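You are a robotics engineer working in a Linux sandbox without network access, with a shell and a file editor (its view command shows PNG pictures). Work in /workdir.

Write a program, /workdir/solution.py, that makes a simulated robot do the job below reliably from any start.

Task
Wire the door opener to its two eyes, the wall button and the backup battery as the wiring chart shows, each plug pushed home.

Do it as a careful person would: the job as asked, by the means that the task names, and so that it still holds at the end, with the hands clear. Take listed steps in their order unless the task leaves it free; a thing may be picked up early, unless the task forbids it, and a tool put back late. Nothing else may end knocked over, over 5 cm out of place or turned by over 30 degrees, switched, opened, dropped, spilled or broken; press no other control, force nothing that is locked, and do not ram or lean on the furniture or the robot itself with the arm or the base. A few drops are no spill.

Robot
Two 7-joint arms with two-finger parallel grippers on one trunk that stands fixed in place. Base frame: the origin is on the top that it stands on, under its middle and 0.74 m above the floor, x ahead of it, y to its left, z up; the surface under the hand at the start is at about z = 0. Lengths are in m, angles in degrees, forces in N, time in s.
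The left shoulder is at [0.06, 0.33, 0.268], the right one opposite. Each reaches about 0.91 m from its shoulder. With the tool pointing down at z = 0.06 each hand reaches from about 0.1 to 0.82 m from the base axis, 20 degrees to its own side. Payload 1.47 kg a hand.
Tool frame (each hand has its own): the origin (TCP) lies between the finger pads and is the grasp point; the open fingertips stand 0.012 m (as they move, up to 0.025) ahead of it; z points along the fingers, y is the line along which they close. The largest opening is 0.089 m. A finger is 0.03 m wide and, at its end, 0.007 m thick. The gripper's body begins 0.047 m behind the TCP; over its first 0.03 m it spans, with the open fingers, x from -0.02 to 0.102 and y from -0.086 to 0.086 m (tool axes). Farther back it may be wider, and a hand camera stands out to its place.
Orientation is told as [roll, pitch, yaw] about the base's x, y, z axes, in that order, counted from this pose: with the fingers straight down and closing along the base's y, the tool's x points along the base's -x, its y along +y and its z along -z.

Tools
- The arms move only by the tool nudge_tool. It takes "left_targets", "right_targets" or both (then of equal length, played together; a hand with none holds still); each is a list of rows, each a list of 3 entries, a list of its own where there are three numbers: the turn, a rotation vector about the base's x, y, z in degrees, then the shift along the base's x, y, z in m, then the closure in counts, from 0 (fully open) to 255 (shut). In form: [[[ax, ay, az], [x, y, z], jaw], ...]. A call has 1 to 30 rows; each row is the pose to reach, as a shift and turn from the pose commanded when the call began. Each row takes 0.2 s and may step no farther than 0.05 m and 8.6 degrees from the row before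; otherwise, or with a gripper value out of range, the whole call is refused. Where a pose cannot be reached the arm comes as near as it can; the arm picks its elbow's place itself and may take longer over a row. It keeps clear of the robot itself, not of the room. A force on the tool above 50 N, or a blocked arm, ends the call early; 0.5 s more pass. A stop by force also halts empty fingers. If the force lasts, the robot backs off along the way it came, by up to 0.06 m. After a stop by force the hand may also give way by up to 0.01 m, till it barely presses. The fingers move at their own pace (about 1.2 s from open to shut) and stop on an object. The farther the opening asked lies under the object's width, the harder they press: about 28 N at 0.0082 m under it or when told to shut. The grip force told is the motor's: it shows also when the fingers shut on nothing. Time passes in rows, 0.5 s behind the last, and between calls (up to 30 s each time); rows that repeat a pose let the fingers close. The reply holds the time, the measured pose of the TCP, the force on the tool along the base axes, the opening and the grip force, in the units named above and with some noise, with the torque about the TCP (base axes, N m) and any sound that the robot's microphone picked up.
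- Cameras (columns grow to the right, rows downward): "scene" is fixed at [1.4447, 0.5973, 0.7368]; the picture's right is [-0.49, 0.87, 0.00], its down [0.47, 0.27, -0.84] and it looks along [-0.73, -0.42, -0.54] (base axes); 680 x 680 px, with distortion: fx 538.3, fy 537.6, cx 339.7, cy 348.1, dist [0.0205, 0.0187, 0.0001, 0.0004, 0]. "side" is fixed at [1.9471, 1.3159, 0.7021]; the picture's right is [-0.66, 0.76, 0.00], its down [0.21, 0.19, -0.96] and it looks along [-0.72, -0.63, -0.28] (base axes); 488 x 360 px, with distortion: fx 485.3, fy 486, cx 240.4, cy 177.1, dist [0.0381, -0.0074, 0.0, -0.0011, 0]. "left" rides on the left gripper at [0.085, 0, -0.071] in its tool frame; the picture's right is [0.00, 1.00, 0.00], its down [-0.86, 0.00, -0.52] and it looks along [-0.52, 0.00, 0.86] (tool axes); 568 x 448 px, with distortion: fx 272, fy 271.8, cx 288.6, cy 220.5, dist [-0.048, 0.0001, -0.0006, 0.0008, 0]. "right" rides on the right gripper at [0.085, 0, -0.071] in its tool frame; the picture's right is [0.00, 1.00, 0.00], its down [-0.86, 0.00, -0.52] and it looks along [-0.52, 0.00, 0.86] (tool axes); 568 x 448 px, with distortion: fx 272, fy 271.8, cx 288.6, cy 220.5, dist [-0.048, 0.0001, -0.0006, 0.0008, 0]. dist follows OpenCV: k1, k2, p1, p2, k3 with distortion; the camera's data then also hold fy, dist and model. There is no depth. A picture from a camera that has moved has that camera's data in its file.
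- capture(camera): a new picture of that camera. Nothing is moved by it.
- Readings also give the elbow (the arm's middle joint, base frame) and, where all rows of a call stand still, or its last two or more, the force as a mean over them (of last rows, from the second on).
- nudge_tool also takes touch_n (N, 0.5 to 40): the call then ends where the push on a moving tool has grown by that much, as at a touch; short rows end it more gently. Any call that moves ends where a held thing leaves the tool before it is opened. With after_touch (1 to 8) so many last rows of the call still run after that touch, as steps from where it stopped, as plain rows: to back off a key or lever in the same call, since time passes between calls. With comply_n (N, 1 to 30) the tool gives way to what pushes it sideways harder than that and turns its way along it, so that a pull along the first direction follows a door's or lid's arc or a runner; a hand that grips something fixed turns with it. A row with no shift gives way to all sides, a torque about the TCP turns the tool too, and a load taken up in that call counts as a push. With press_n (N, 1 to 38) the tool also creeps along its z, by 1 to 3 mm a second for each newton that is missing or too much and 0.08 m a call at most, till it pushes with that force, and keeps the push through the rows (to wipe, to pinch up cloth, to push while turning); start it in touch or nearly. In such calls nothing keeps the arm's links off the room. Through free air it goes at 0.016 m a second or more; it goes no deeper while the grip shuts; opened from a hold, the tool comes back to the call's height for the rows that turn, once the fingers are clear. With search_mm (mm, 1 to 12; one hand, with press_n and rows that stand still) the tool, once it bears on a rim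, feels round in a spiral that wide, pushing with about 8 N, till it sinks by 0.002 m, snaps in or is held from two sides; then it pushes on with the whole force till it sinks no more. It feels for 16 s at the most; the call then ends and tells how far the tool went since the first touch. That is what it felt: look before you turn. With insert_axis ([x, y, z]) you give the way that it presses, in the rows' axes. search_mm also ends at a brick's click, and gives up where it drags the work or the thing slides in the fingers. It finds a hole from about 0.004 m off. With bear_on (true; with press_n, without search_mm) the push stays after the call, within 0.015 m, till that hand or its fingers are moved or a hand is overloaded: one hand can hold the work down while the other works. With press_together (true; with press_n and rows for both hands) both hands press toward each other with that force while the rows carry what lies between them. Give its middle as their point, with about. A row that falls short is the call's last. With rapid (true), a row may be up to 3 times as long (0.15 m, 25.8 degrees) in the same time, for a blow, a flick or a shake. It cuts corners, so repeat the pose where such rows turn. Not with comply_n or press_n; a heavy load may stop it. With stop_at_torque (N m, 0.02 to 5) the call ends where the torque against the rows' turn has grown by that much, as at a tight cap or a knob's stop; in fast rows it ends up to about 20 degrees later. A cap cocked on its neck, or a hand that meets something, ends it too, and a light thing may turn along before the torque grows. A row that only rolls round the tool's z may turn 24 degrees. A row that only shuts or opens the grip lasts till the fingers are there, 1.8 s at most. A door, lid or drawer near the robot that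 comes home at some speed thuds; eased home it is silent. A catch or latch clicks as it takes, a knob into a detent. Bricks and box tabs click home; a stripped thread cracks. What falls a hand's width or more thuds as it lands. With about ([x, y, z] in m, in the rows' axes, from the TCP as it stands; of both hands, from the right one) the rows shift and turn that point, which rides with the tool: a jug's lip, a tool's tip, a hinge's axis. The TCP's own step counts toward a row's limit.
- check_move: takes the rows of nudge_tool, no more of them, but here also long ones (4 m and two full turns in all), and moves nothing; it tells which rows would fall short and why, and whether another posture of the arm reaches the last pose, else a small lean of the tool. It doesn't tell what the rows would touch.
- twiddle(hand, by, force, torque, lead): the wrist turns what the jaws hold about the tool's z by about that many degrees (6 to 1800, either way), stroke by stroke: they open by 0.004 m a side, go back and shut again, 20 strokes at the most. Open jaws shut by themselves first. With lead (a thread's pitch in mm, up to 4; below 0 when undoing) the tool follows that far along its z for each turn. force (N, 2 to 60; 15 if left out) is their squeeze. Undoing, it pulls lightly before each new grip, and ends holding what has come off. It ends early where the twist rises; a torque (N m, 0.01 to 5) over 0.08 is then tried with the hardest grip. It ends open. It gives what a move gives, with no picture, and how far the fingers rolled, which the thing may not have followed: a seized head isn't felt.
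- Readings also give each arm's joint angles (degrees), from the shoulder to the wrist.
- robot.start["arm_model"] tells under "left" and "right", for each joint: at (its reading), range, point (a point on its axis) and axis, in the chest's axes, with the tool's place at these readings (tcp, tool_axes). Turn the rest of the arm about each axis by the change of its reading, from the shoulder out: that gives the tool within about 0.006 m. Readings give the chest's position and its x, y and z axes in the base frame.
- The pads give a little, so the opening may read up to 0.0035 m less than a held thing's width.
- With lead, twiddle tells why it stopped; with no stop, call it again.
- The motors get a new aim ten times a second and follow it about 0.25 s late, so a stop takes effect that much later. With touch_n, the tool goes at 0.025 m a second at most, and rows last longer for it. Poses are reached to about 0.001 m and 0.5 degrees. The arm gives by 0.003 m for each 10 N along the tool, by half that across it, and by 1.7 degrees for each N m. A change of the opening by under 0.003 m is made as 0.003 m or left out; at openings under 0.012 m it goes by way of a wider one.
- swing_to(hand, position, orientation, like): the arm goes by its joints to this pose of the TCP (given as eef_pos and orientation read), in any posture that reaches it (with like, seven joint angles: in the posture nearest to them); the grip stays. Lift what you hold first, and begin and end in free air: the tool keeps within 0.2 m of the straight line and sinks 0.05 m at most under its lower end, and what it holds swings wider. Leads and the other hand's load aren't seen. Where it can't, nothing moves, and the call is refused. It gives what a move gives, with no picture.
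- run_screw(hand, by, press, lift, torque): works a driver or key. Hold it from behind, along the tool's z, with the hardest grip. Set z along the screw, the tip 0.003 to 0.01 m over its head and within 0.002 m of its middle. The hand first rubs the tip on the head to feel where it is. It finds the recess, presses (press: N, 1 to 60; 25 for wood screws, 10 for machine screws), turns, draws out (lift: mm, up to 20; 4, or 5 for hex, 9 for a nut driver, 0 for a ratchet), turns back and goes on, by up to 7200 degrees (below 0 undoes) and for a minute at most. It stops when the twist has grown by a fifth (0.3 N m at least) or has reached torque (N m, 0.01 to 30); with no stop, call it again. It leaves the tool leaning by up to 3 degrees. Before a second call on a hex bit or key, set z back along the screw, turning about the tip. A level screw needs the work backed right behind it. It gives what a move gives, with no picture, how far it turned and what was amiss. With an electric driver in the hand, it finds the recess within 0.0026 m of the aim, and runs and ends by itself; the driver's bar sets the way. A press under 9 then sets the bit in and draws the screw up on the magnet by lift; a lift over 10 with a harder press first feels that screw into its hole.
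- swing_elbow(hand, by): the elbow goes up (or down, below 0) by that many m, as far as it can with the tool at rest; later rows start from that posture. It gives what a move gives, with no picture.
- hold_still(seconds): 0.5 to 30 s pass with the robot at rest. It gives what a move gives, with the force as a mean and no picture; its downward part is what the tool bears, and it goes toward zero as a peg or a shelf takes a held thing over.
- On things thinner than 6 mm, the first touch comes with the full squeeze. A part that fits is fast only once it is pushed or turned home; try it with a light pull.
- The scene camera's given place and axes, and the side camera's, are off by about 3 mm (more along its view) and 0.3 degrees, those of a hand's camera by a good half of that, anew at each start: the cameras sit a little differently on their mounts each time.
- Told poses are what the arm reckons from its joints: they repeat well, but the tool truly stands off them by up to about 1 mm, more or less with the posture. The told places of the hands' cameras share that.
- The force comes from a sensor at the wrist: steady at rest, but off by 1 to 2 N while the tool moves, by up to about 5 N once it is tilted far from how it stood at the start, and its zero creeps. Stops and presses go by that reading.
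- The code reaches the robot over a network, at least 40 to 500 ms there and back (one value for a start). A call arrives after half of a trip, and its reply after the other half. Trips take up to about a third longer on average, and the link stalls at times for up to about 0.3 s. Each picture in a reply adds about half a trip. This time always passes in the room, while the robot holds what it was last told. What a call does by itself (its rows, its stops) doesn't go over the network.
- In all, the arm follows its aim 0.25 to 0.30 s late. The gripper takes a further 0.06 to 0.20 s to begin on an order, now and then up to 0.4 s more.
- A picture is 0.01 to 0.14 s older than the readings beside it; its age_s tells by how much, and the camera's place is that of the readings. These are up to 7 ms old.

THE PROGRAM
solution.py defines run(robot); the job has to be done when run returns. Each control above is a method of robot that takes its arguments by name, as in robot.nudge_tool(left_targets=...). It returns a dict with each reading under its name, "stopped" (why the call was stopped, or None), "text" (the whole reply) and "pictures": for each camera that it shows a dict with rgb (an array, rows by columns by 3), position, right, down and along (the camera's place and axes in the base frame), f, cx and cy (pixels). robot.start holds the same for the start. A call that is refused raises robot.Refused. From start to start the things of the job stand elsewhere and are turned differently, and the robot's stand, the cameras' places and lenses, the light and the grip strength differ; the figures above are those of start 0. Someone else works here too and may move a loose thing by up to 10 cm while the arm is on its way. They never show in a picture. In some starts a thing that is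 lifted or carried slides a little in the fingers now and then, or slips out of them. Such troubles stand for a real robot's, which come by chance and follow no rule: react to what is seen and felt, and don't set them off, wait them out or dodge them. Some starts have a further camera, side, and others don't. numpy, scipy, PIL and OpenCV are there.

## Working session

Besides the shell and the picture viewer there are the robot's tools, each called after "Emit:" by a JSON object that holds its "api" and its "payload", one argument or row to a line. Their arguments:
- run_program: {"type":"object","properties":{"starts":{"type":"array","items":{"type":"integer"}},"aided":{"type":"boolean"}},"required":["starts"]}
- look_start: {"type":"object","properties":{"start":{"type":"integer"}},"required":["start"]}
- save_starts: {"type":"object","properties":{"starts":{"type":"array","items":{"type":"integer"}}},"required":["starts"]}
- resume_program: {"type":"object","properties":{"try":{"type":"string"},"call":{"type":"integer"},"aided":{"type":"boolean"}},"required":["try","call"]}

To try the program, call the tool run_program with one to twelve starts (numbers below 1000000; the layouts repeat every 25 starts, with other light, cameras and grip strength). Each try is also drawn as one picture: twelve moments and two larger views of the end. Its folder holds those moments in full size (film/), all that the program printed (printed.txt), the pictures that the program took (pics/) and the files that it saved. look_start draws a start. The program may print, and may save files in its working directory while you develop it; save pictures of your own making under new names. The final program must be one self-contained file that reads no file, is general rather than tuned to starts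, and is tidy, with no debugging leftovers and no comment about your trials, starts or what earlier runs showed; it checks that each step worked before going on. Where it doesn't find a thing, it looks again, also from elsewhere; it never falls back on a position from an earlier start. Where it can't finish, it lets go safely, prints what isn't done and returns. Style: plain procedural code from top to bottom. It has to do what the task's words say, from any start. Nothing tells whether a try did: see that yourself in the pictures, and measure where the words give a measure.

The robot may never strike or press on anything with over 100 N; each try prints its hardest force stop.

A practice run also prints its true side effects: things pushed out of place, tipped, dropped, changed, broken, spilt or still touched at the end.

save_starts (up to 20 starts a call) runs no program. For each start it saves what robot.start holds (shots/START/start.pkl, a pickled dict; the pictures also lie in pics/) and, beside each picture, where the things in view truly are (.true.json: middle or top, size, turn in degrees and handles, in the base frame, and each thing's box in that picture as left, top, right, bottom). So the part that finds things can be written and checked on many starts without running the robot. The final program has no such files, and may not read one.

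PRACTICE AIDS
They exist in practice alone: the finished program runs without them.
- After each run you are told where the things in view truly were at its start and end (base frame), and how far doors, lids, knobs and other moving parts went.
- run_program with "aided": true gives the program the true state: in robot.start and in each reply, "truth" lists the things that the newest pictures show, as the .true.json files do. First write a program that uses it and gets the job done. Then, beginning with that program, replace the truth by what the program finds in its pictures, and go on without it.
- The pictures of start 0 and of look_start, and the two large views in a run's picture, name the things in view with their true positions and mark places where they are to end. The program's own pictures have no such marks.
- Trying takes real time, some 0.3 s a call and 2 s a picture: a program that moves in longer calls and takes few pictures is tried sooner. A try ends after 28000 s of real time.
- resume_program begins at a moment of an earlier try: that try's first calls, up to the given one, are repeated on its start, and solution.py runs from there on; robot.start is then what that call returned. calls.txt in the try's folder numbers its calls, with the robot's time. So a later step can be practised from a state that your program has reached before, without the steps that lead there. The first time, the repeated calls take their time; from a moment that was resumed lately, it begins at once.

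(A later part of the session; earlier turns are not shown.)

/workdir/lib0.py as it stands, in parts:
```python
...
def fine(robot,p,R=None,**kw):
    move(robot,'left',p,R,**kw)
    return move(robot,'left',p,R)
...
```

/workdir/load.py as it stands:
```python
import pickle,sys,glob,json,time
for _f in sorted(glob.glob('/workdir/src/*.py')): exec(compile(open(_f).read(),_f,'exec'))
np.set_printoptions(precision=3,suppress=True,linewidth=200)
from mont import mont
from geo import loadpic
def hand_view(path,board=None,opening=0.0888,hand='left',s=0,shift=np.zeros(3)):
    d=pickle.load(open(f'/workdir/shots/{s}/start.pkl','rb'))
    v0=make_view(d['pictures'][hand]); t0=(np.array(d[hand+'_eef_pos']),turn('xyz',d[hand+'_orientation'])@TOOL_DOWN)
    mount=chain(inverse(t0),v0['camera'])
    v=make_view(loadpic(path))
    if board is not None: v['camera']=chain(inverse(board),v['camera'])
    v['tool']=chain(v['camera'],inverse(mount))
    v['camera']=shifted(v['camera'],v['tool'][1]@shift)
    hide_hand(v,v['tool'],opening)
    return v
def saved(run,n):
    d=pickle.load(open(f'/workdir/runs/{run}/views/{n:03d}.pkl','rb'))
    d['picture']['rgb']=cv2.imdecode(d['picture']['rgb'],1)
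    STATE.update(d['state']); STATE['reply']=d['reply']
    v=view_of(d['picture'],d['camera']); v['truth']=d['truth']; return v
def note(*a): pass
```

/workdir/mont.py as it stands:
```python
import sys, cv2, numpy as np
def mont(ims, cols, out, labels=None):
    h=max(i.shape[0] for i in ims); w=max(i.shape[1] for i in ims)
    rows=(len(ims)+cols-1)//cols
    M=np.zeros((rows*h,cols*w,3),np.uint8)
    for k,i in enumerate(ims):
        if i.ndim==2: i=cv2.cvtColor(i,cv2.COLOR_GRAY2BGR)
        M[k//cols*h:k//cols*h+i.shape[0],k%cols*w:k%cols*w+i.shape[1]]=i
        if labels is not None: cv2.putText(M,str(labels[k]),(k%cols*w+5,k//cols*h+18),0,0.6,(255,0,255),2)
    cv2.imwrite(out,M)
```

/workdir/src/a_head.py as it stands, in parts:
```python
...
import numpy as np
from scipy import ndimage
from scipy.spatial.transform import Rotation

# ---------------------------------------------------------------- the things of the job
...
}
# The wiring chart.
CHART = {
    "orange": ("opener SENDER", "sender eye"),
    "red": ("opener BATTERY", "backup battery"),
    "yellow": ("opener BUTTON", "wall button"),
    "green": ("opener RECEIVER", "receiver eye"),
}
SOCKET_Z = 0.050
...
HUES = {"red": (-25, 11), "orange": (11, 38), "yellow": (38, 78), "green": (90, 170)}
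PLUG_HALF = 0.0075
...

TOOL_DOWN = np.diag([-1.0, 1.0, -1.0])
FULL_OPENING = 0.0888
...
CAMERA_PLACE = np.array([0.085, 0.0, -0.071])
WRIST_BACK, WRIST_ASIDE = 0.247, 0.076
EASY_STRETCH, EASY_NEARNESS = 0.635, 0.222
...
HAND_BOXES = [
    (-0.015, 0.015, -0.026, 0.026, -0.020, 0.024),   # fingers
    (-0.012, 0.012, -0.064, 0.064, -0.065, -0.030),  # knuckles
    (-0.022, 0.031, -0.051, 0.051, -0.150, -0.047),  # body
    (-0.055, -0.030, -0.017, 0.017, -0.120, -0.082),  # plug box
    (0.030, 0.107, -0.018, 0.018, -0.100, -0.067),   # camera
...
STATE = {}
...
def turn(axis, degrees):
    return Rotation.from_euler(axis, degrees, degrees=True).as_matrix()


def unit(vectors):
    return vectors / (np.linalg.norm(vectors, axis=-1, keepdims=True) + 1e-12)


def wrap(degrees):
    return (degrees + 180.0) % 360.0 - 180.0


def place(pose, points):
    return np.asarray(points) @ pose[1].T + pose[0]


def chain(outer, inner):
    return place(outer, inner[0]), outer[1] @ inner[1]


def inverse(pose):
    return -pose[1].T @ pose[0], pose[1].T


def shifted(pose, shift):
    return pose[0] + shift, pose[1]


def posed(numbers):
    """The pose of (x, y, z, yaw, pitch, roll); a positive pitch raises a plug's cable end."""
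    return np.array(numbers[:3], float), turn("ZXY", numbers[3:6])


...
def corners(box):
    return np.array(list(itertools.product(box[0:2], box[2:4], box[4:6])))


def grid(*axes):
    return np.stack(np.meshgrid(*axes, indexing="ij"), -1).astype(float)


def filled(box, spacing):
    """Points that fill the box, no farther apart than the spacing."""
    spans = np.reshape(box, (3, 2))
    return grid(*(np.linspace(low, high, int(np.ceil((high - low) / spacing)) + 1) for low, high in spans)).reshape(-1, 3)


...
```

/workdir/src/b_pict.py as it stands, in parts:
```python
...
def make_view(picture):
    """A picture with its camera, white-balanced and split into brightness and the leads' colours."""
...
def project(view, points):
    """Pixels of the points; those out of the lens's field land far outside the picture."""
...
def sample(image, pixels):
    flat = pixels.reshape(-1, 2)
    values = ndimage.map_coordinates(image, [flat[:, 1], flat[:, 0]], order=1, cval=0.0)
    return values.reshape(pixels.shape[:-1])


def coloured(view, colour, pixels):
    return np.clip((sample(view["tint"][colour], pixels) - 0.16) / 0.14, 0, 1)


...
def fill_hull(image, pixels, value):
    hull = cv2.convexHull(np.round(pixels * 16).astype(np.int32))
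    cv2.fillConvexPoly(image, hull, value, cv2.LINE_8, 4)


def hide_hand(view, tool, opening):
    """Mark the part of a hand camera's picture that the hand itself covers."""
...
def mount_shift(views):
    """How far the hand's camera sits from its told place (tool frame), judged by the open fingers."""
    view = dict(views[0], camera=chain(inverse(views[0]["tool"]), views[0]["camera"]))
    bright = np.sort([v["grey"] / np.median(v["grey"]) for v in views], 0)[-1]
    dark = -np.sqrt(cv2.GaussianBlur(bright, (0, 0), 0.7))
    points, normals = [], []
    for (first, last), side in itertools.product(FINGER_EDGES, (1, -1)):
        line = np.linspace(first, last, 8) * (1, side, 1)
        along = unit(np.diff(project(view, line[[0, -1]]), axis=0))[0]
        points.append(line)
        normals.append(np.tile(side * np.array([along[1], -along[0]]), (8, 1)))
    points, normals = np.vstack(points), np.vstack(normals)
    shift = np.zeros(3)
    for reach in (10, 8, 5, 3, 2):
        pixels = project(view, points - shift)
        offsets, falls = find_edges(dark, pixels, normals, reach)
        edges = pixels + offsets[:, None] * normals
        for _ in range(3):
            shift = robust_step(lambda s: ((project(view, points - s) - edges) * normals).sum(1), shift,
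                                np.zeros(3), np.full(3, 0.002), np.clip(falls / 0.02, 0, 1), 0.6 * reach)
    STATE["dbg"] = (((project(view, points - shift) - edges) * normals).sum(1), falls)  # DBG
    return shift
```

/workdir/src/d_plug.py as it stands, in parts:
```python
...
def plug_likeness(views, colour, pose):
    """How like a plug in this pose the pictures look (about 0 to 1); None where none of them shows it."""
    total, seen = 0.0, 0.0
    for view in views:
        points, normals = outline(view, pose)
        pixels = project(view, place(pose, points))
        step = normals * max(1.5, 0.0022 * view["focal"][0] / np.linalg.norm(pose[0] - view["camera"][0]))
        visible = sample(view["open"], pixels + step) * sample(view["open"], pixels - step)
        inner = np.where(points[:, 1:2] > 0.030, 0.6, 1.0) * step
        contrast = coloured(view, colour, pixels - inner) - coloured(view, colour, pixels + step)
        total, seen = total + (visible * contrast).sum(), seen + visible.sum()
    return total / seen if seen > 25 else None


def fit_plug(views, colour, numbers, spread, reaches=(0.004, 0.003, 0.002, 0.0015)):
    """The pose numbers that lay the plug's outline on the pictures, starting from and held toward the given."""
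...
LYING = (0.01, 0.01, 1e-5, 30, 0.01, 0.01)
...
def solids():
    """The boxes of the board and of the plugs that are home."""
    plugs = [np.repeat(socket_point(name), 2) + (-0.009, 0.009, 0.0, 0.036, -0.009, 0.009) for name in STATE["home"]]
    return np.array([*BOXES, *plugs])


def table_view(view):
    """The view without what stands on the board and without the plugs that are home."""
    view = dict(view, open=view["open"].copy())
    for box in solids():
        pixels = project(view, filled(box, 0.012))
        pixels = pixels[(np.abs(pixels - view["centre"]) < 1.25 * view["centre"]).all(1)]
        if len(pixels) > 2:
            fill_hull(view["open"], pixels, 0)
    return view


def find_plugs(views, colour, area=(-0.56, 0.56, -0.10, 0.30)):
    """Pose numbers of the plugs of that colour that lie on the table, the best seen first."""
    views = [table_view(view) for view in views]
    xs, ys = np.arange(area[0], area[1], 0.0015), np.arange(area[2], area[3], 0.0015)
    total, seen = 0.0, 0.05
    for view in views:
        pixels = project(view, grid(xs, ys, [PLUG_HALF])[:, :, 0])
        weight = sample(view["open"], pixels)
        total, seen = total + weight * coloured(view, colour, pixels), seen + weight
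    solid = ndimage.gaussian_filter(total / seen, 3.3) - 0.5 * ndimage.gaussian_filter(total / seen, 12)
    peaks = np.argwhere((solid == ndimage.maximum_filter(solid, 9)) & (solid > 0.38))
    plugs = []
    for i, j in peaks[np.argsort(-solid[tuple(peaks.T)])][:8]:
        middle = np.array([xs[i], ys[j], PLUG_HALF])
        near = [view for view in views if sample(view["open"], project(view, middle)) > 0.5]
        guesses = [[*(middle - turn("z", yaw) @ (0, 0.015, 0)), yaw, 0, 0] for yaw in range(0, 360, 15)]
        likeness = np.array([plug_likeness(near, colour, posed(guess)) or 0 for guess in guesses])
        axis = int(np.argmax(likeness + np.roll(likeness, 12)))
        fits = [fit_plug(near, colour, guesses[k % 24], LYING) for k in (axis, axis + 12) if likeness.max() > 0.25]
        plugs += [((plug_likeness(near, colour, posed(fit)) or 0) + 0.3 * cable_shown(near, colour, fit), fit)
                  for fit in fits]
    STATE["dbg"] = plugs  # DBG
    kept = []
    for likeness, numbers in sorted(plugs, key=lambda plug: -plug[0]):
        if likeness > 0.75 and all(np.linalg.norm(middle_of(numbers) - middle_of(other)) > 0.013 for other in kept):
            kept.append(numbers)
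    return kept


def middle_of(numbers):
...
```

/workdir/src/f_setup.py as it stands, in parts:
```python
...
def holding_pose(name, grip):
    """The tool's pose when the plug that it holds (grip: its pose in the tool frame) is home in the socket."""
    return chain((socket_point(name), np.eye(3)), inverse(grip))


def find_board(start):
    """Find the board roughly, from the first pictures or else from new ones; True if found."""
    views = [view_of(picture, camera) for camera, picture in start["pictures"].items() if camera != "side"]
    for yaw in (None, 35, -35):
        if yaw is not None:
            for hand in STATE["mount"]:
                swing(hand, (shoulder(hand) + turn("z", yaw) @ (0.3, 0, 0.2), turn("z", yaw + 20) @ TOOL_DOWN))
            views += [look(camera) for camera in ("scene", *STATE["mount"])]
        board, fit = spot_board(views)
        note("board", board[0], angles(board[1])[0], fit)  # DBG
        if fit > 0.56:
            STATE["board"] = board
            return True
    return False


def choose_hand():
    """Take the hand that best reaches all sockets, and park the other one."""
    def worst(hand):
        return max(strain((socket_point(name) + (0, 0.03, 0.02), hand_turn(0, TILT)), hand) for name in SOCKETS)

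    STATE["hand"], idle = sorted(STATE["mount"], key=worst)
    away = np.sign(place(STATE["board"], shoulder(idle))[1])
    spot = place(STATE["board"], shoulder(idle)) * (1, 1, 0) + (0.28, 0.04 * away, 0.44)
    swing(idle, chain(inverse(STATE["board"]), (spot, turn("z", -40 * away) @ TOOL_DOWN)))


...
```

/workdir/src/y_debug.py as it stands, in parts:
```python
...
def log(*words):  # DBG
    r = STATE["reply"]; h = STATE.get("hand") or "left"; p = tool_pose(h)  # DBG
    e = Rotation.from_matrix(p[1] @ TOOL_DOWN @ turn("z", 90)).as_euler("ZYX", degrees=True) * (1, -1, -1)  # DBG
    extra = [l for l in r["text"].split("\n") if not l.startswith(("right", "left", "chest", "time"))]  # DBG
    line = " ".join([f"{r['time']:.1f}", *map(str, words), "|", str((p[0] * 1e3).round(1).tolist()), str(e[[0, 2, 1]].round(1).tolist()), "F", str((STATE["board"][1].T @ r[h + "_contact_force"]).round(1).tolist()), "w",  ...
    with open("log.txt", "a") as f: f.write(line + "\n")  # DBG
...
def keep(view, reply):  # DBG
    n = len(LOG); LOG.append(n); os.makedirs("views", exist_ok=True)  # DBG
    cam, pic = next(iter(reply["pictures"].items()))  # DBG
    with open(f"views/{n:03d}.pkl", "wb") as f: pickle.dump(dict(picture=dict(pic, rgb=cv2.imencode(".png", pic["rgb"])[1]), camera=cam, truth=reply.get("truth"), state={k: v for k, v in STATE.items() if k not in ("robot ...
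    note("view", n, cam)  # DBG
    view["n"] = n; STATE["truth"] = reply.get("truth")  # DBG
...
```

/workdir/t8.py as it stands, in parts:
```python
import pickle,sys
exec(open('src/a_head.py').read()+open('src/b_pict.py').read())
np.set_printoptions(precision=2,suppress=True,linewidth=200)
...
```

View /workdir/v/a.png

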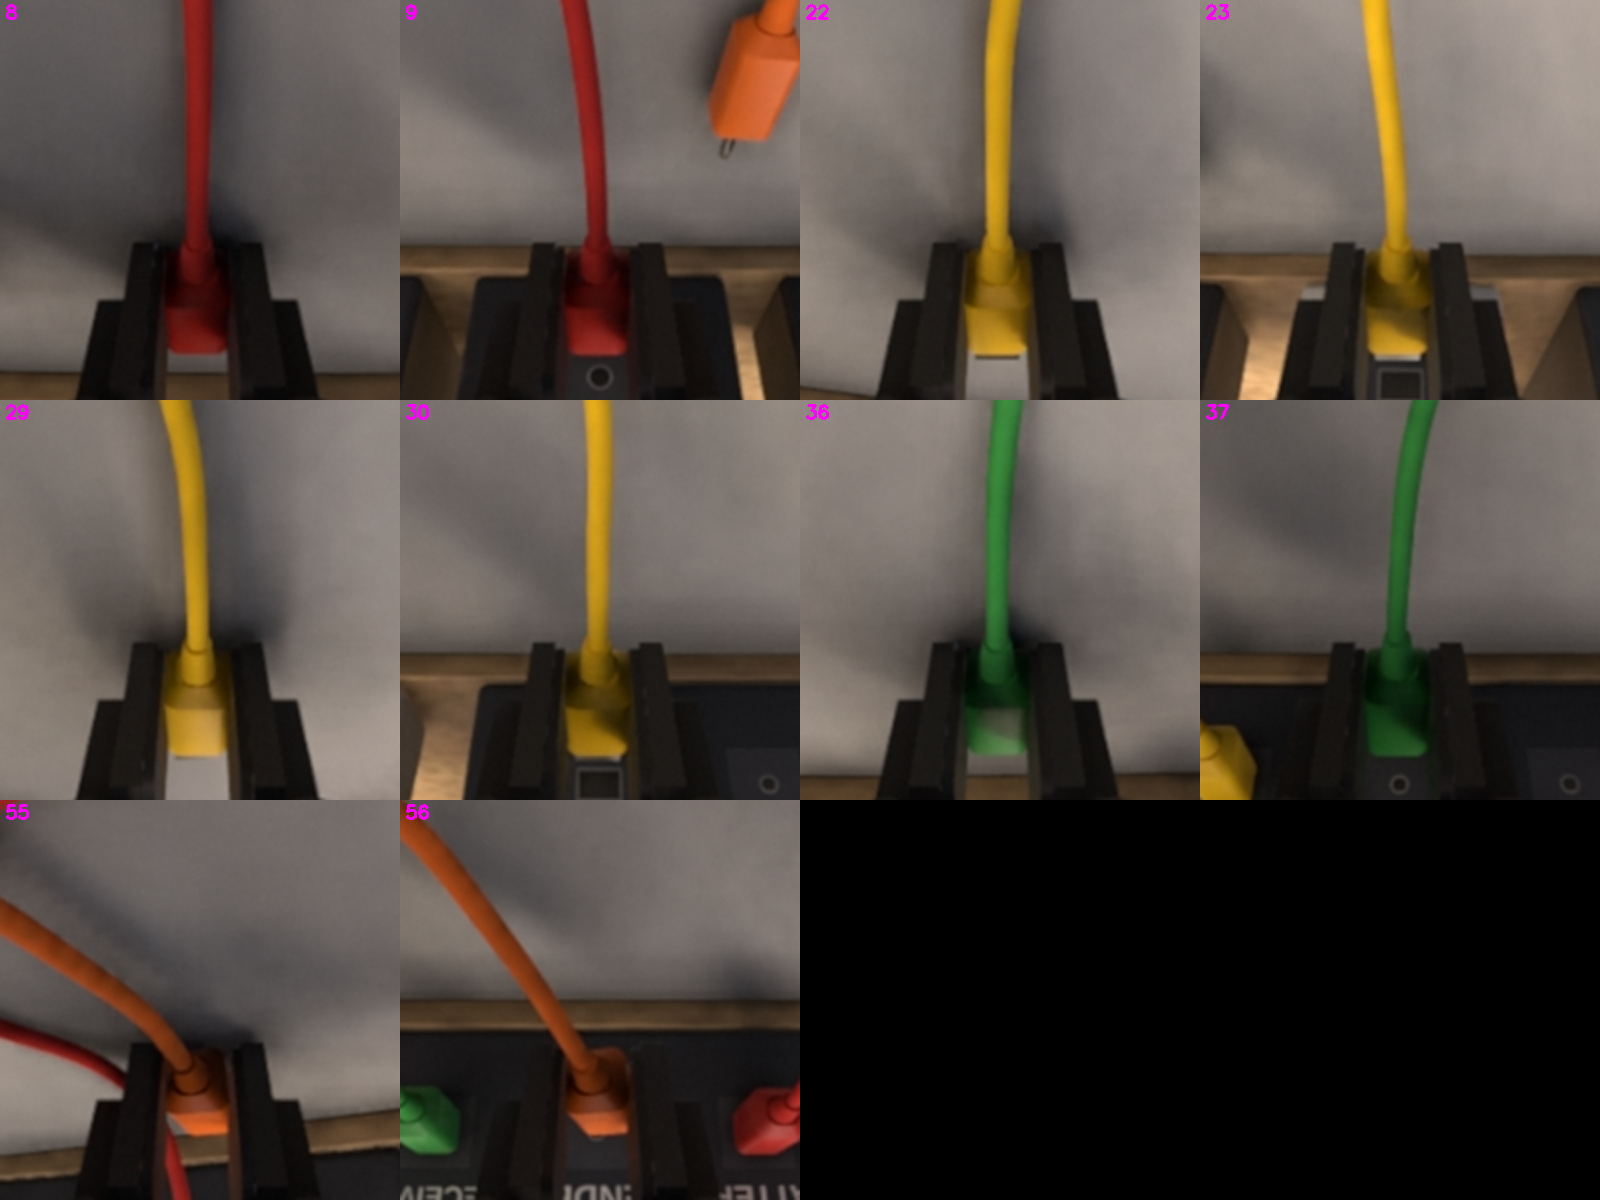

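```bash
cd /workdir && cp -r src src_v1 && python - <<'E'
import re
def sub(f,a,b,n=1):
    s=open(f).read(); assert s.count(a)>=1,(f,a); open(f,'w').write(s.replace(a,b) if n==0 else s.replace(a,b,n))
# head
sub('src/a_head.py','from scipy import ndimage\n','from scipy import ndimage\nfrom scipy.spatial import cKDTree\n')
sub('src/a_head.py','''# The wiring chart.
CHART = {
    "orange": ("opener SENDER", "sender eye"),
    "red": ("opener BATTERY", "backup battery"),
    "yellow": ("opener BUTTON", "wall button"),
    "green": ("opener RECEIVER", "receiver eye"),
}''','''# The wiring chart, in the order of work: the inner leads first, so that the outer ones hang round them.
CHART = {
    "red": ("opener BATTERY", "backup battery"),
    "yellow": ("opener BUTTON", "wall button"),
    "green": ("opener RECEIVER", "receiver eye"),
    "orange": ("opener SENDER", "sender eye"),
}''')
# pictures
s=open('src/b_pict.py').read()
s=re.sub(r'def cast\(view.*?\n\n\n','',s,flags=re.S)
s=s.replace('''    STATE["dbg"] = (((project(view, points - shift) - edges) * normals).sum(1), falls)  # DBG\n''','')
open('src/b_pict.py','w').write(s)
E
cat > src/e_arm.py <<'E'


# ---------------------------------------------------------------- moving the arm

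def reading(name, hand=None):
    return STATE["reply"][f"{hand or STATE['hand']}_{name}"]


def take_reply(reply):
    STATE["reply"] = reply
    STATE["tools"] = {hand: (np.array(reading("eef_pos", hand)), turn("xyz", reading("orientation", hand)) @ TOOL_DOWN)
                      for hand in HANDS}


def command(control, **arguments):
    """Run one of the robot's controls; True if it was neither refused nor stopped."""
    try:
        take_reply(getattr(STATE["robot"], control)(**arguments))
    except STATE["robot"].Refused as refusal:
        print("Refused:", refusal)
        note("refused", refusal)  # DBG
        return False
    log(control, {k: len(v) if "targets" in k else v for k, v in arguments.items() if k not in ("position", "orientation", "like", "insert_axis")})  # DBG
    return not STATE["reply"]["stopped"]


def tool_pose(hand=None):
    return chain(inverse(STATE["board"]), STATE["tools"][hand or STATE["hand"]])


def hand_turn(yaw, tilt, roll=0.0):
    """The tool over a plug that lies at this yaw: leaning back toward the cable, the camera behind."""
    return turn("ZYX", [yaw, -roll, -tilt]) @ turn("z", -90) @ TOOL_DOWN


def backed(pose, distance):
    return shifted(pose, -distance * pose[1][:, 2])


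def shoulder(hand=None):
    point = np.add(STATE["model"][hand or STATE["hand"]]["point"][1], STATE["reply"]["chest position"])
    return place(inverse(STATE["board"]), point)


def strain(pose, hand=None):
    """By how many m the pose lies beyond the arm's easy reach, or too near its column; below 0 it is fine."""
    axis = pose[1][:, 2]
    wrist = pose[0] - WRIST_BACK * axis - shoulder(hand)
    stretch = np.linalg.norm(wrist - WRIST_ASIDE * unit(wrist - (wrist @ axis) * axis))
    parts = place(pose, [(0, 0, 0), (0.05, 0, -0.08), (0, 0, -WRIST_BACK)]) - shoulder(hand)
    return max(stretch - EASY_STRETCH, EASY_NEARNESS - np.linalg.norm(parts[:, :2], axis=1).min())


def leaned(pose, pivot, slack=0.0):
    """The pose, leaned about the pivot toward or away from the arm as little as easy reach asks."""
    across = unit(np.cross(pivot - shoulder(), (0, 0, 1)))
    options = []
    for lean in sorted(range(-40, 41, 2), key=abs):
        rotation = Rotation.from_rotvec(lean * across, degrees=True).as_matrix()
        options.append((pivot + rotation @ (pose[0] - pivot), rotation @ pose[1]))
        if strain(options[-1]) <= slack:
            break
    return min(options, key=strain)


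def yaw_of(pose):
    return np.degrees(np.arctan2(pose[1][1, 1], pose[1][0, 1]))


def wrist_angle(pose, hand=None):
    """About how far the last joint is turned in this pose, counted on from the yaw at the sockets."""
    outward = pose[0] - WRIST_BACK * pose[1][:, 2] - shoulder(hand)
    return wrap(90 - np.degrees(np.arctan2(outward[1], outward[0]))) + yaw_of(pose)


HAND_POINTS = np.vstack([filled(box, 0.013) for box in HAND_BOXES])


def clearance(pose):
    """The least gap between the hand and what stands on the board."""
    points, boxes = place(pose, HAND_POINTS), solids()[:, None]
    gaps = np.maximum(boxes[..., 0::2] - points, points - boxes[..., 1::2])
    return np.linalg.norm(np.maximum(gaps, 0), axis=2).min()


def workable(pose, slack=0.014):
    """Whether the hand can come down to this pose along its fingers."""
    return abs(wrist_angle(pose)) < 160 and all(strain(step) < slack and clearance(step) > 0.004
                                                for step in (pose, backed(pose, 0.04)))


def steps_through(path, start, step, degrees=7.5):
    """Poses that lead in small steps from the start through those of the path."""
    rows, last = [], start
    for pose in path:
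        twist = Rotation.from_matrix(pose[1] @ last[1].T).as_rotvec(degrees=True)
        count = int(max(1, np.ceil(np.linalg.norm(pose[0] - last[0]) / step), np.ceil(np.linalg.norm(twist) / degrees)))
        for part in np.arange(1, count + 1) / count:
            rows.append((last[0] + part * (pose[0] - last[0]),
                         Rotation.from_rotvec(part * twist, degrees=True).as_matrix() @ last[1]))
        last = pose
    return rows


def nudge(poses, **options):
    start, to_base = tool_pose(), STATE["board"][1]
    rows = [[(to_base @ Rotation.from_matrix(rotation @ start[1].T).as_rotvec(degrees=True)).tolist(),
             (to_base @ (position - start[0])).tolist(), STATE["jaw"]] for position, rotation in poses]
    return command("nudge_tool", **{STATE["hand"] + "_targets": rows}, **options)


def move(path, opening=None, step=0.04, **options):
    """Move the working hand through the poses; True if nothing stopped it."""
    if opening is not None:
        STATE["jaw"] = int(round(255 * (1 - opening / FULL_OPENING)))
    poses = steps_through(path, tool_pose(), step)
    return all(nudge(poses[first:first + 30], **options) for first in range(0, len(poses), 30))


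def route(start, goal, height):
    """A path to the goal that rises to the height (of the TCP), turns on the way and keeps clear of the board."""
    twist = yaw_of(goal) - yaw_of(start)
    rest = Rotation.from_matrix(turn("z", -twist) @ goal[1] @ start[1].T).as_rotvec()
    legs = int(max(2, np.linalg.norm(goal[0] - start[0]) / 0.035 + 1, abs(twist) / 7 + 1))
    slack = max(strain(start), strain(goal), 0) + 0.006
    best = None
    for higher, outward in ((0, 0), (0, 0.04), (0.02, 0.08), (0.05, 0.12), (0.12, 0.10)):
        first, last = (np.append(pose[0][:2], max(pose[0][2], height + higher)) for pose in (start, goal))
        path = []
        for part in np.linspace(0, 1, legs + 1):
            position = first + part * (last - first) + (0, outward * min(1, 4 * part, 4 - 4 * part), 0)
            rotation = turn("z", part * twist) @ Rotation.from_rotvec(part * rest).as_matrix() @ start[1]
            path.append(leaned((position, rotation), position, slack))
        gap = min(clearance(pose) for pose in steps_through(path, path[0], 0.02, 10))
        if best is None or gap > best[0]:
            best = gap, path
        if gap > min(0.02, 0.8 * clearance(start), 0.8 * clearance(goal)):
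            break
    path = best[1]
    return path[int(path[0][0][2] < start[0][2] + 0.004):len(path) - int(path[-1][0][2] < goal[0][2] + 0.004)] + [goal]


def travel(goal, opening=None, height=0.10):
    """Go to the pose by a clear route; True if the hand got there."""
    return move(route(tool_pose(), goal, height), opening) and np.linalg.norm(tool_pose()[0] - goal[0]) < 0.008


def swing(hand, pose):
    """Take an arm to the pose by its joints, into the plain posture with the elbow up."""
    position, rotation = chain(STATE["board"], pose)
    outward = position - WRIST_BACK * rotation[:, 2] - place(STATE["board"], shoulder(hand))
    sense = -np.sign(STATE["model"][hand]["axis"][0][2])
    like = [-sense * np.degrees(np.arctan2(outward[1], outward[0])), 10, 0, 110, 0, 70,
            sense * wrap(wrist_angle(pose, hand))]
    orientation = Rotation.from_matrix(rotation @ TOOL_DOWN).as_euler("xyz", degrees=True)
    return command("swing_to", hand=hand, position=position.tolist(), orientation=orientation.tolist(),
                   like=[float(angle) for angle in like])


def view_of(picture, camera):
    """The picture as a view in the board's frame. A hand's picture also renews that tool's pose."""
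    view = make_view(picture)
    if camera in HANDS:
        rig = STATE["rig"].setdefault(camera, chain(inverse(STATE["tools"][camera]), view["camera"]))
        STATE["tools"][camera] = chain(view["camera"], inverse(rig))
    view["camera"] = chain(inverse(STATE["board"]), view["camera"])
    if camera in HANDS:
        view["tool"] = tool_pose(camera)
        view["camera"] = shifted(view["camera"], view["tool"][1] @ STATE["mount"][camera])
        hide_hand(view, view["tool"], reading("gripper_width", camera))
    return view


def look(camera=None):
    camera = camera or STATE["hand"]
    reply = STATE["robot"].capture(camera=camera)
    view = view_of(reply["pictures"][camera], camera)
    keep(view, reply)  # DBG
    return view


def viewpoint(target, yaw, tilt, distance, drop=0.0):
    """The tool pose from which the camera sees the target just above the fingers, or higher by the drop."""
    rotation = hand_turn(yaw, tilt)
    sight = turn("y", -31 + drop) @ (0, 0, 1)
    return leaned((np.array(target) - rotation @ (CAMERA_PLACE + distance * sight), rotation), np.array(target))
E
python - <<'E'
import pickle,numpy as np
exec(open('/workdir/load.py').read())
for s in range(4):
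    d=pickle.load(open(f'/workdir/shots/{s}/start.pkl','rb'))
    for h in ('left','right'):
        v0=make_view(d['pictures'][h]); t0=(np.array(d[h+'_eef_pos']),turn('xyz',d[h+'_orientation'])@TOOL_DOWN)
        m=chain(inverse(t0),v0['camera']); print(s,h,m[0]*1e3,Rotation.from_matrix(m[1]).as_euler('zyx',degrees=True))
print(d.keys()); print(d['pictures']['left'].keys(), d['pictures']['left']['position'], d['pictures']['left']['right'])
E
```

```text
0 left [ 86.    0.  -71.1] [ 89.926 -31.126   0.085]
0 right [ 85.323   1.1   -70.651] [ 89.892 -31.172   0.09 ]
1 left [ 85.7    -0.173 -71.   ] [ 89.831 -31.229  -0.061]
1 right [ 85.3   0.9 -70.7] [ 89.86  -31.185   0.041]
2 left [ 86.124  -0.3   -71.05 ] [ 89.964 -31.244   0.079]
2 right [ 85.6     0.823 -70.599] [ 90.015 -31.231   0.064]
3 left [ 86.   -0.5 -71. ] [ 90.019 -31.105   0.067]
3 right [ 85.102   1.074 -70.098] [ 89.976 -31.097   0.109]
dict_keys(['stopped', 'text', 'time', 'left_eef_pos', 'left_orientation', 'left_contact_force', 'left_ft_torque', 'left_gripper_width', 'left_gripper_force', 'left_joint angles', 'left_elbow', 'right_eef_pos', 'right_orientation', 'right_contact_force', 'right_ft_torque', 'right_gripper_width', 'right_gripper_force', 'right_joint angles', 'right_elbow', 'chest position', 'chest axes', 'pictures', 'arm_model'])
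dict_keys(['position', 'right', 'down', 'along', 'f', 'cx', 'cy', 'fy', 'dist', 'model', 'age_s', 'rgb']) [0.306 0.456 0.451] [ 0.     1.    -0.001]
```

```bash
cd /workdir && cat > t15.py <<'E'
exec(open('load.py').read())
for run,ns in (('007_start2',[7,8,14,15,21,22,28,29,35,36,54,55,9,16,23,30,37,56,3,10,17]),('006_start13',range(0,12))):
  for n in ns:
    try: d=pickle.load(open(f'/workdir/runs/{run}/views/{n:03d}.pkl','rb'))
    except Exception: continue
    h=d['camera']; p=d['picture']; r=d['reply']
    cam=(np.array(p['position']),Rotation.from_matrix(np.array([p['right'],p['down'],p['along']]).T).as_matrix())
    t0=(np.array(r[h+'_eef_pos']),turn('xyz',r[h+'_orientation'])@TOOL_DOWN)
    m=chain(inverse(t0),cam); print(run,n,h,m[0]*1e3,Rotation.from_matrix(m[1]).as_euler('zyx',degrees=True),p['position'],p['right'],r[h+'_orientation'],p['age_s'])
E
python t15.py
```

```text
007_start2 7 left [ 86.097  -0.258 -70.95 ] [ 90.061 -31.241  -0.079] [0.72  0.347 0.105] [ 1.    -0.001  0.004] [0.1, -18.7, -90.1] 0.109
007_start2 8 left [ 85.986  -0.448 -71.046] [ 90.006 -31.225  -0.049] [0.72  0.335 0.069] [ 1.    -0.001 -0.002] [-0.2, -19.1, -90.0] 0.107
007_start2 14 left [ 85.886  -0.301 -71.263] [ 90.029 -31.22   -0.089] [0.597 0.347 0.106] [ 0.999 -0.055  0.004] [0.1, -18.9, -93.2] 0.125
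007_start2 15 left [ 85.894  -0.196 -70.766] [ 90.036 -31.191  -0.039] [0.597 0.335 0.068] [ 0.999 -0.055 -0.002] [-0.2, -19.3, -93.1] 0.133
007_start2 21 left [ 86.118  -0.187 -70.938] [ 89.976 -31.242  -0.062] [0.372 0.373 0.106] [ 0.932  0.363 -0.006] [-0.4, -18.8, -68.6] 0.107
007_start2 22 left [ 86.035  -0.128 -71.085] [ 90.033 -31.302   0.022] [0.375 0.36  0.069] [0.929 0.371 0.005] [0.3, -19.0, -68.3] 0.109
007_start2 28 left [ 86.121   0.09  -70.671] [ 90.062 -31.294   0.008] [0.462 0.402 0.105] [0.794 0.607 0.002] [0.1, -19.1, -52.6] 0.122
007_start2 29 left [ 86.113  -0.177 -70.88 ] [ 90.075 -31.311   0.011] [0.468 0.391 0.069] [ 0.795  0.607 -0.003] [-0.2, -19.1, -52.5] 0.132
007_start2 35 left [ 86.078  -0.139 -71.185] [ 90.056 -31.205  -0.022] [0.313 0.348 0.105] [ 1.    -0.027  0.001] [0.0, -19.1, -91.5] 0.105
007_start2 36 left [ 86.135  -0.342 -71.311] [ 90.036 -31.176  -0.049] [0.312 0.336 0.069] [ 1.    -0.026  0.001] [0.0, -19.1, -91.5] 0.116
007_start2 54 left [ 85.842   0.038 -71.472] [ 90.134 -31.124  -0.03 ] [0.738 0.362 0.075] [ 0.853 -0.523 -0.002] [-0.3, -33.2, -121.3] 0.105
007_start2 55 left [ 86.017  -0.383 -71.141] [ 90.06  -31.165  -0.103] [0.728 0.345 0.044] [ 0.853 -0.523  0.007] [0.3, -32.8, -121.7] 0.119
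007_start2 9 left [ 86.175  -0.317 -71.113] [ 90.067 -31.174  -0.037] [0.752 0.323 0.112] [1.    0.001 0.002] [0.0, -19.1, -89.9] 0.126
007_start2 16 left [ 86.151  -0.604 -69.853] [ 90.088 -31.185   0.046] [0.646 0.324 0.112] [ 1.    -0.004 -0.001] [-0.1, -19.0, -90.1] 0.131
007_start2 23 left [ 86.101  -0.416 -71.44 ] [ 89.983 -31.224  -0.118] [0.377 0.327 0.112] [ 1.     0.    -0.005] [-0.4, -18.9, -89.9] 0.12
007_start2 30 left [ 86.082  -0.336 -70.676] [ 90.027 -31.291  -0.064] [0.483 0.326 0.111] [1.    0.004 0.001] [0.0, -19.0, -89.8] 0.12
007_start2 37 left [ 86.149  -0.423 -70.574] [ 90.102 -31.304   0.03 ] [0.538 0.326 0.111] [ 1.    -0.002 -0.001] [-0.1, -19.1, -90.0] 0.126
007_start2 56 left [ 86.009  -0.7   -70.894] [ 89.997 -31.24   -0.085] [0.592 0.341 0.086] [1.    0.001 0.001] [0.0, -32.8, -90.0] 0.109
007_start2 3 left [ 85.871  -0.482 -70.811] [ 89.995 -31.206  -0.06 ] [0.727 0.359 0.362] [0.994 0.002 0.106] [6.1, 7.3, -89.1] 0.113
007_start2 10 left [ 85.966  -0.418 -70.57 ] [ 89.964 -31.252  -0.052] [0.727 0.358 0.366] [0.994 0.    0.108] [6.2, 7.4, -89.2] 0.122
007_start2 17 left [ 86.068  -0.164 -70.944] [ 89.949 -31.222  -0.134] [0.365 0.354 0.367] [ 1.    -0.003  0.002] [0.0, 7.9, -90.2] 0.109
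006_start13 0 right [ 85.082   0.547 -70.205] [ 89.976 -31.2     0.05 ] [0.369 0.194 0.213] [ 0.72  -0.694  0.005] [0.4, -18.1, -134.1] 0.018
006_start13 1 right [ 85.385   1.708 -71.484] [ 90.09  -31.134   0.136] [0.53  0.037 0.214] [ 0.722 -0.692 -0.001] [0.0, -18.0, -133.7] 0.023
006_start13 2 right [ 85.046   1.243 -70.247] [ 90.122 -31.304   0.013] [ 0.693 -0.119  0.214] [ 0.716 -0.698 -0.004] [-0.3, -17.9, -134.1] 0.019
006_start13 3 right [ 85.381   1.042 -70.494] [ 90.067 -31.206  -0.044] [ 0.708 -0.104  0.365] [ 0.706 -0.708  0.003] [0.1, 7.7, -135.0] 0.02
006_start13 4 right [ 85.494   0.606 -70.757] [ 89.947 -31.155  -0.009] [0.55  0.051 0.367] [ 0.708 -0.706  0.009] [0.5, 8.1, -134.9] 0.036
006_start13 5 right [ 85.105   0.077 -70.021] [ 89.937 -31.251  -0.02 ] [0.396 0.207 0.367] [ 0.709 -0.706 -0.007] [-0.4, 8.4, -135.0] 0.041
```

```bash
cd /workdir && python - <<'E'
import re
def sub(f,a,b):
    s=open(f).read(); assert s.count(a)==1,(f,a,s.count(a)); open(f,'w').write(s.replace(a,b))
sub('src/a_head.py','TOOL_DOWN = np.diag','HANDS = ("left", "right")\nTOOL_DOWN = np.diag')
s=open('src/f_setup.py').read()
s=re.sub(r'def holding_pose.*?\n\n\n','',s,flags=re.S)
s=s.replace('for hand in STATE["mount"]:','for hand in HANDS:').replace('("scene", *STATE["mount"])','("scene", *HANDS)').replace('sorted(STATE["mount"], key=worst)','sorted(HANDS, key=worst)')
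open('src/f_setup.py','w').write(s)
s=open('src/d_plug.py').read()
a=s.index('def table_view'); 
s=s[:a]+'''def table_view(view):
    """The view without what stands on the board and without the plugs that are home."""
    view = dict(view, open=view["open"].copy())
    for box in solids():
        pixels = project(view, filled(box, 0.012))
        pixels = pixels[(np.abs(pixels - view["centre"]) < 1.25 * view["centre"]).all(1)]
        if len(pixels) > 2:
            fill_hull(view["open"], pixels, 0)
    return view


def without_others(view, colour):
    """The view without the leads of the other colours, which may hide a part of this one."""
    others = np.max([view["tint"][other] for other in HUES if other != colour], 0) > 0.3
    others = cv2.morphologyEx(others.astype(np.uint8), cv2.MORPH_OPEN, np.ones((2, 2), np.uint8))
    return dict(view, open=view["open"] * (cv2.dilate(others, np.ones((3, 3), np.uint8)) == 0))


def find_plugs(views, colour, area=(-0.56, 0.56, -0.10, 0.30)):
    """Pose numbers of the plugs of that colour that lie on the table, the best seen first."""
    whole = [table_view(view) for view in views]
    views = [without_others(view, colour) for view in whole]
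    xs, ys = np.arange(area[0], area[1], 0.0015), np.arange(area[2], area[3], 0.0015)
    total, seen = 0.0, 0.0
    for view in views:
        pixels = project(view, grid(xs, ys, [PLUG_HALF])[:, :, 0])
        weight = sample(view["open"], pixels)
        total, seen = total + weight * coloured(view, colour, pixels), seen + weight
    solid = sum(part * ndimage.gaussian_filter(total, width) / np.maximum(ndimage.gaussian_filter(seen, width), 0.5)
                for part, width in ((1.0, 3.3), (-0.5, 12)))
    peaks = np.argwhere((solid == ndimage.maximum_filter(solid, 9)) & (solid > 0.36))
    plugs = []
    for i, j in peaks[np.argsort(-solid[tuple(peaks.T)])][:8]:
        middle = np.array([xs[i], ys[j], PLUG_HALF])
        near = [view for view, full in zip(views, whole) if sample(full["open"], project(view, middle)) > 0.5]
        guesses = [[*(middle - turn("z", yaw) @ (0, 0.015, 0)), yaw, 0, 0] for yaw in range(-180, 180, 15)]
        likeness = np.array([plug_likeness(near, colour, posed(guess)) for guess in guesses])
        axis = int(np.argmax(likeness + np.roll(likeness, 12)))
        fits = [fit_plug(near, colour, guesses[k % 24], LYING) for k in (axis, axis + 12) if likeness.max() > 0.25]
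        plugs += [(plug_likeness(near, colour, posed(fit)) + 0.3 * cable_shown(near, colour, fit), fit) for fit in fits]
    STATE["dbg"] = plugs  # DBG
    kept = []
    for likeness, numbers in sorted(plugs, key=lambda plug: -plug[0]):
        if likeness > 0.75 and all(np.linalg.norm(middle_of(numbers) - middle_of(other)) > 0.013 for other in kept):
            kept.append(numbers)
    return kept


def middle_of(numbers):
    return place(posed(numbers), (0, 0.015, 0))


def cable_shown(views, colour, numbers):
    """How much more of the colour lies behind the plug than before it (-1 to 1)."""
    ends = grid([-0.002, 0, 0.002], [0.036, 0.041, 0.046, -0.006, -0.011, -0.016], [0])[:, :, 0]
    shown = [coloured(view, colour, project(view, place(posed(numbers), ends))).max(0) for view in views]
    return np.mean(shown, 0) @ np.repeat([1, -1], 3) / 3


def carve(views, points, colour, plug, least):
    """The points where a lead may be: seen coloured so many times, and never empty. This plug is left out."""
    own = place(plug, np.vstack([corners((-0.0095, 0.0095, -0.002, 0.030, -0.0095, 0.0095)),
                                 corners((-0.005, 0.005, 0.03, 0.046, -0.005, 0.005))]))
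    votes, empty = np.zeros((len(HUES), len(points))), np.zeros(len(points), bool)
    for view in map(table_view, views):
        pixels = project(view, points)
        hidden = np.zeros_like(view["open"])
        fill_hull(hidden, project(view, own), 1)
        visible = sample(view["open"], pixels) > 0.5
        shown = np.array([coloured(view, other, pixels) > 0.5 for other in HUES]) & visible
        empty |= visible & ~shown.any(0)
        shown[list(HUES).index(colour)] &= sample(hidden, pixels) < 0.5
        votes += shown
    return points[~empty & (votes.max(0) >= least)]
'''
s=s.replace('''    """How like a plug in this pose the pictures look (about 0 to 1); None where none of them shows it."""''','''    """How like a plug in this pose the pictures look (about 0 to 1)."""''').replace('return total / seen if seen > 25 else None','return total / max(seen, 30)')
open('src/d_plug.py','w').write(s)
s=open('load.py').read()
s=s.replace("STATE.update(d['state']); STATE['reply']=d['reply']","STATE.update(d['state']); STATE.setdefault('rig',{}); STATE['rig']=d['state'].get('rig',{}); take_reply(d['reply'])")
open('load.py','w').write(s)
E
cat > t16.py <<'E'
# recall and false finds of find_plugs on saved views
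exec(open('load.py').read())
import re
def groups(run):
    out=[];cur=[]
    for l in open(f'runs/{run}/log.txt'):
        m=re.match(r'\s+# view (\d+)',l)
        if m: cur.append(int(m.group(1)))
        if l.startswith('   # plugs'): out.append(('survey',cur[-1:]));cur=[]
        if l.startswith('   # study') or (len(cur)==3 and 0): out.append(('study',cur[-3:]));cur=[]
    return out
def truths(v,colour):
    o=[]
    for t in v['truth'] or []:
        if t['name']==colour+' plug':
            c=place(inverse(STATE['board']),t['centre'])
            if c[2]<0.03: o.append(c)
    return o
for run in sys.argv[1:]:
  G=groups(run)
  if run=='007_start2': G+=[('study',[39,40,41]),('study',[43,44,45])]
  for kind,ns in G:
    vs=[saved(run,n) for n in ns]
    line=[]
    for colour in HUES:
        f=find_plugs(vs,colour); sc={tuple(p[1]):p[0] for p in STATE['dbg']}
        T=truths(vs[-1],colour)
        for c in T:
            vis=max(sample(table_view(v)['open'],project(v,c)) for v in vs)
            d=[np.linalg.norm(middle_of(p)[:2]-c[:2]) for p in f]
            if d and min(d)<0.006: line.append(f'{colour[0]}{sc[tuple(f[np.argmin(d)])]:.2f}')
            elif vis>.5: line.append(f'MISS:{colour}{(c*1e3).round()}{project(vs[-1],c).round()}')
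        for p in f:
            if not any(np.linalg.norm(middle_of(p)[:2]-c[:2])<0.006 for c in T): line.append(f'FALSE:{colour}{sc[tuple(p)]:.2f}{(p[:4]*[1e3,1e3,1e3,1]).round()}')
    print(run,kind,ns,*line)
E
python t16.py 007_start2 007_start0 006_start9 006_start13
```

```text
007_start2 survey [3] r1.28 r1.30 o1.24 o1.22 y1.16 y1.27
007_start2 study [4, 5, 6] r1.21 r1.22 o1.25 o1.24 y1.30
007_start2 survey [10] r1.30 o1.24 o1.24 y1.19 y1.27
007_start2 study [11, 12, 13] r1.22 o1.30 o1.27 y1.30 y1.10 g1.18
007_start2 survey [17] o1.14 y1.23 y1.06 g1.30 g1.28
007_start2 study [18, 19, 20] MISS:orange[226.  81.   8.][586. 300.] o1.03 y1.27 y1.22 g1.23 g1.30
007_start2 survey [24] o1.10 y1.22 g1.30 g1.28
007_start2 study [25, 26, 27] MISS:orange[226.  81.   8.][445. 320.] MISS:orange[95. 78.  8.][361. 297.] y1.23 g1.22
007_start2 survey [31] o1.00 g1.30 g1.28
007_start2 study [32, 33, 34] g1.27 g1.26
007_start2 survey [38] o1.03 g1.03
007_start2 survey [42] o1.10 g1.03
007_start2 survey [46] o1.11 g1.03
007_start2 survey [50] o1.24 o1.22
007_start2 study [51, 52, 53] FALSE:red0.78[ 224.   97.    7. -185.] o1.26 o1.20
007_start2 survey [57] o1.26
007_start2 study [58, 59, 60] o1.22
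007_start2 survey [61] o1.25
007_start2 study [62, 63, 64] o1.20
007_start2 survey [65] o1.25
007_start2 study [66, 67, 68] o1.21
007_start2 study [39, 40, 41] g1.24
007_start2 study [43, 44, 45] g1.25
007_start0 survey [3] r1.28 r1.30 o1.06 o0.96 y1.08 y1.17
007_start0 study [4, 5, 6] r1.21 r1.25 o1.03 y1.10 y1.03 g1.00
007_start0 survey [10] r1.18 o1.08 o0.95 FALSE:orange0.87[ 166.  153.    7. -132.] y1.12 y1.19
007_start0 study [11, 12, 13] r1.26 y1.22 y1.24 g1.27 g1.20
007_start0 survey [17] y1.23 y1.12 g1.30 g1.29
007_start0 study [18, 19, 20] y1.20 y1.20 g1.30 g1.29
007_start0 survey [24] y1.18 FALSE:yellow0.77[-189.  150.    7. -174.] g1.30 g1.29
007_start0 study [25, 26, 27] o1.05 y1.21 MISS:green[-203.  145.    8.][-184.  -74.]
007_start0 survey [31] g1.30 g1.29
007_start0 study [32, 33, 34] MISS:orange[245.  58.   8.][506. 349.] g1.27 g1.27
007_start0 survey [35] g1.30 g1.29
007_start0 study [36, 37, 38] MISS:orange[245.  58.   8.][509. 349.] g1.27 g1.27
007_start0 survey [39] g1.30 g1.29
007_start0 study [40, 41, 42] MISS:orange[245.  58.   8.][508. 347.] g1.27 g1.27
007_start0 survey [43] g1.30 g1.29
007_start0 study [44, 45, 46] MISS:orange[245.  58.   8.][508. 347.] g1.27 g1.27
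007_start0 survey [47] FALSE:red0.83[ 206.  125.    7. -199.] o1.07 o0.91 FALSE:orange0.76[201. 130.   7.  41.]
007_start0 study [48, 49, 50] o1.20 o1.21
007_start0 survey [54] o0.81
007_start0 study [55, 56, 57] o1.20
```

```bash
cd /workdir && cat > t17.py <<'E'
exec(open('load.py').read())
ims=[]
for run,n in (('007_start0',10),('007_start0',24),('007_start0',47),('007_start0',54),('007_start2',51),('007_start2',53)):
    v=saved(run,n); im=v['rgb'][:300,:,::-1].copy(); lab=np.zeros_like(im)
    for c,bgr in (('red',(0,0,255)),('orange',(255,128,0)),('yellow',(0,255,255)),('green',(0,255,0))):
        w=np.clip((v['tint'][c][:300]-0.16)/0.14,0,1); lab=np.maximum(lab,(w[...,None]*bgr).astype(np.uint8))
    ims+=[im,lab]
mont(ims,2,'v/a.png')
E
python t17.py
```

```text
(no output)
```

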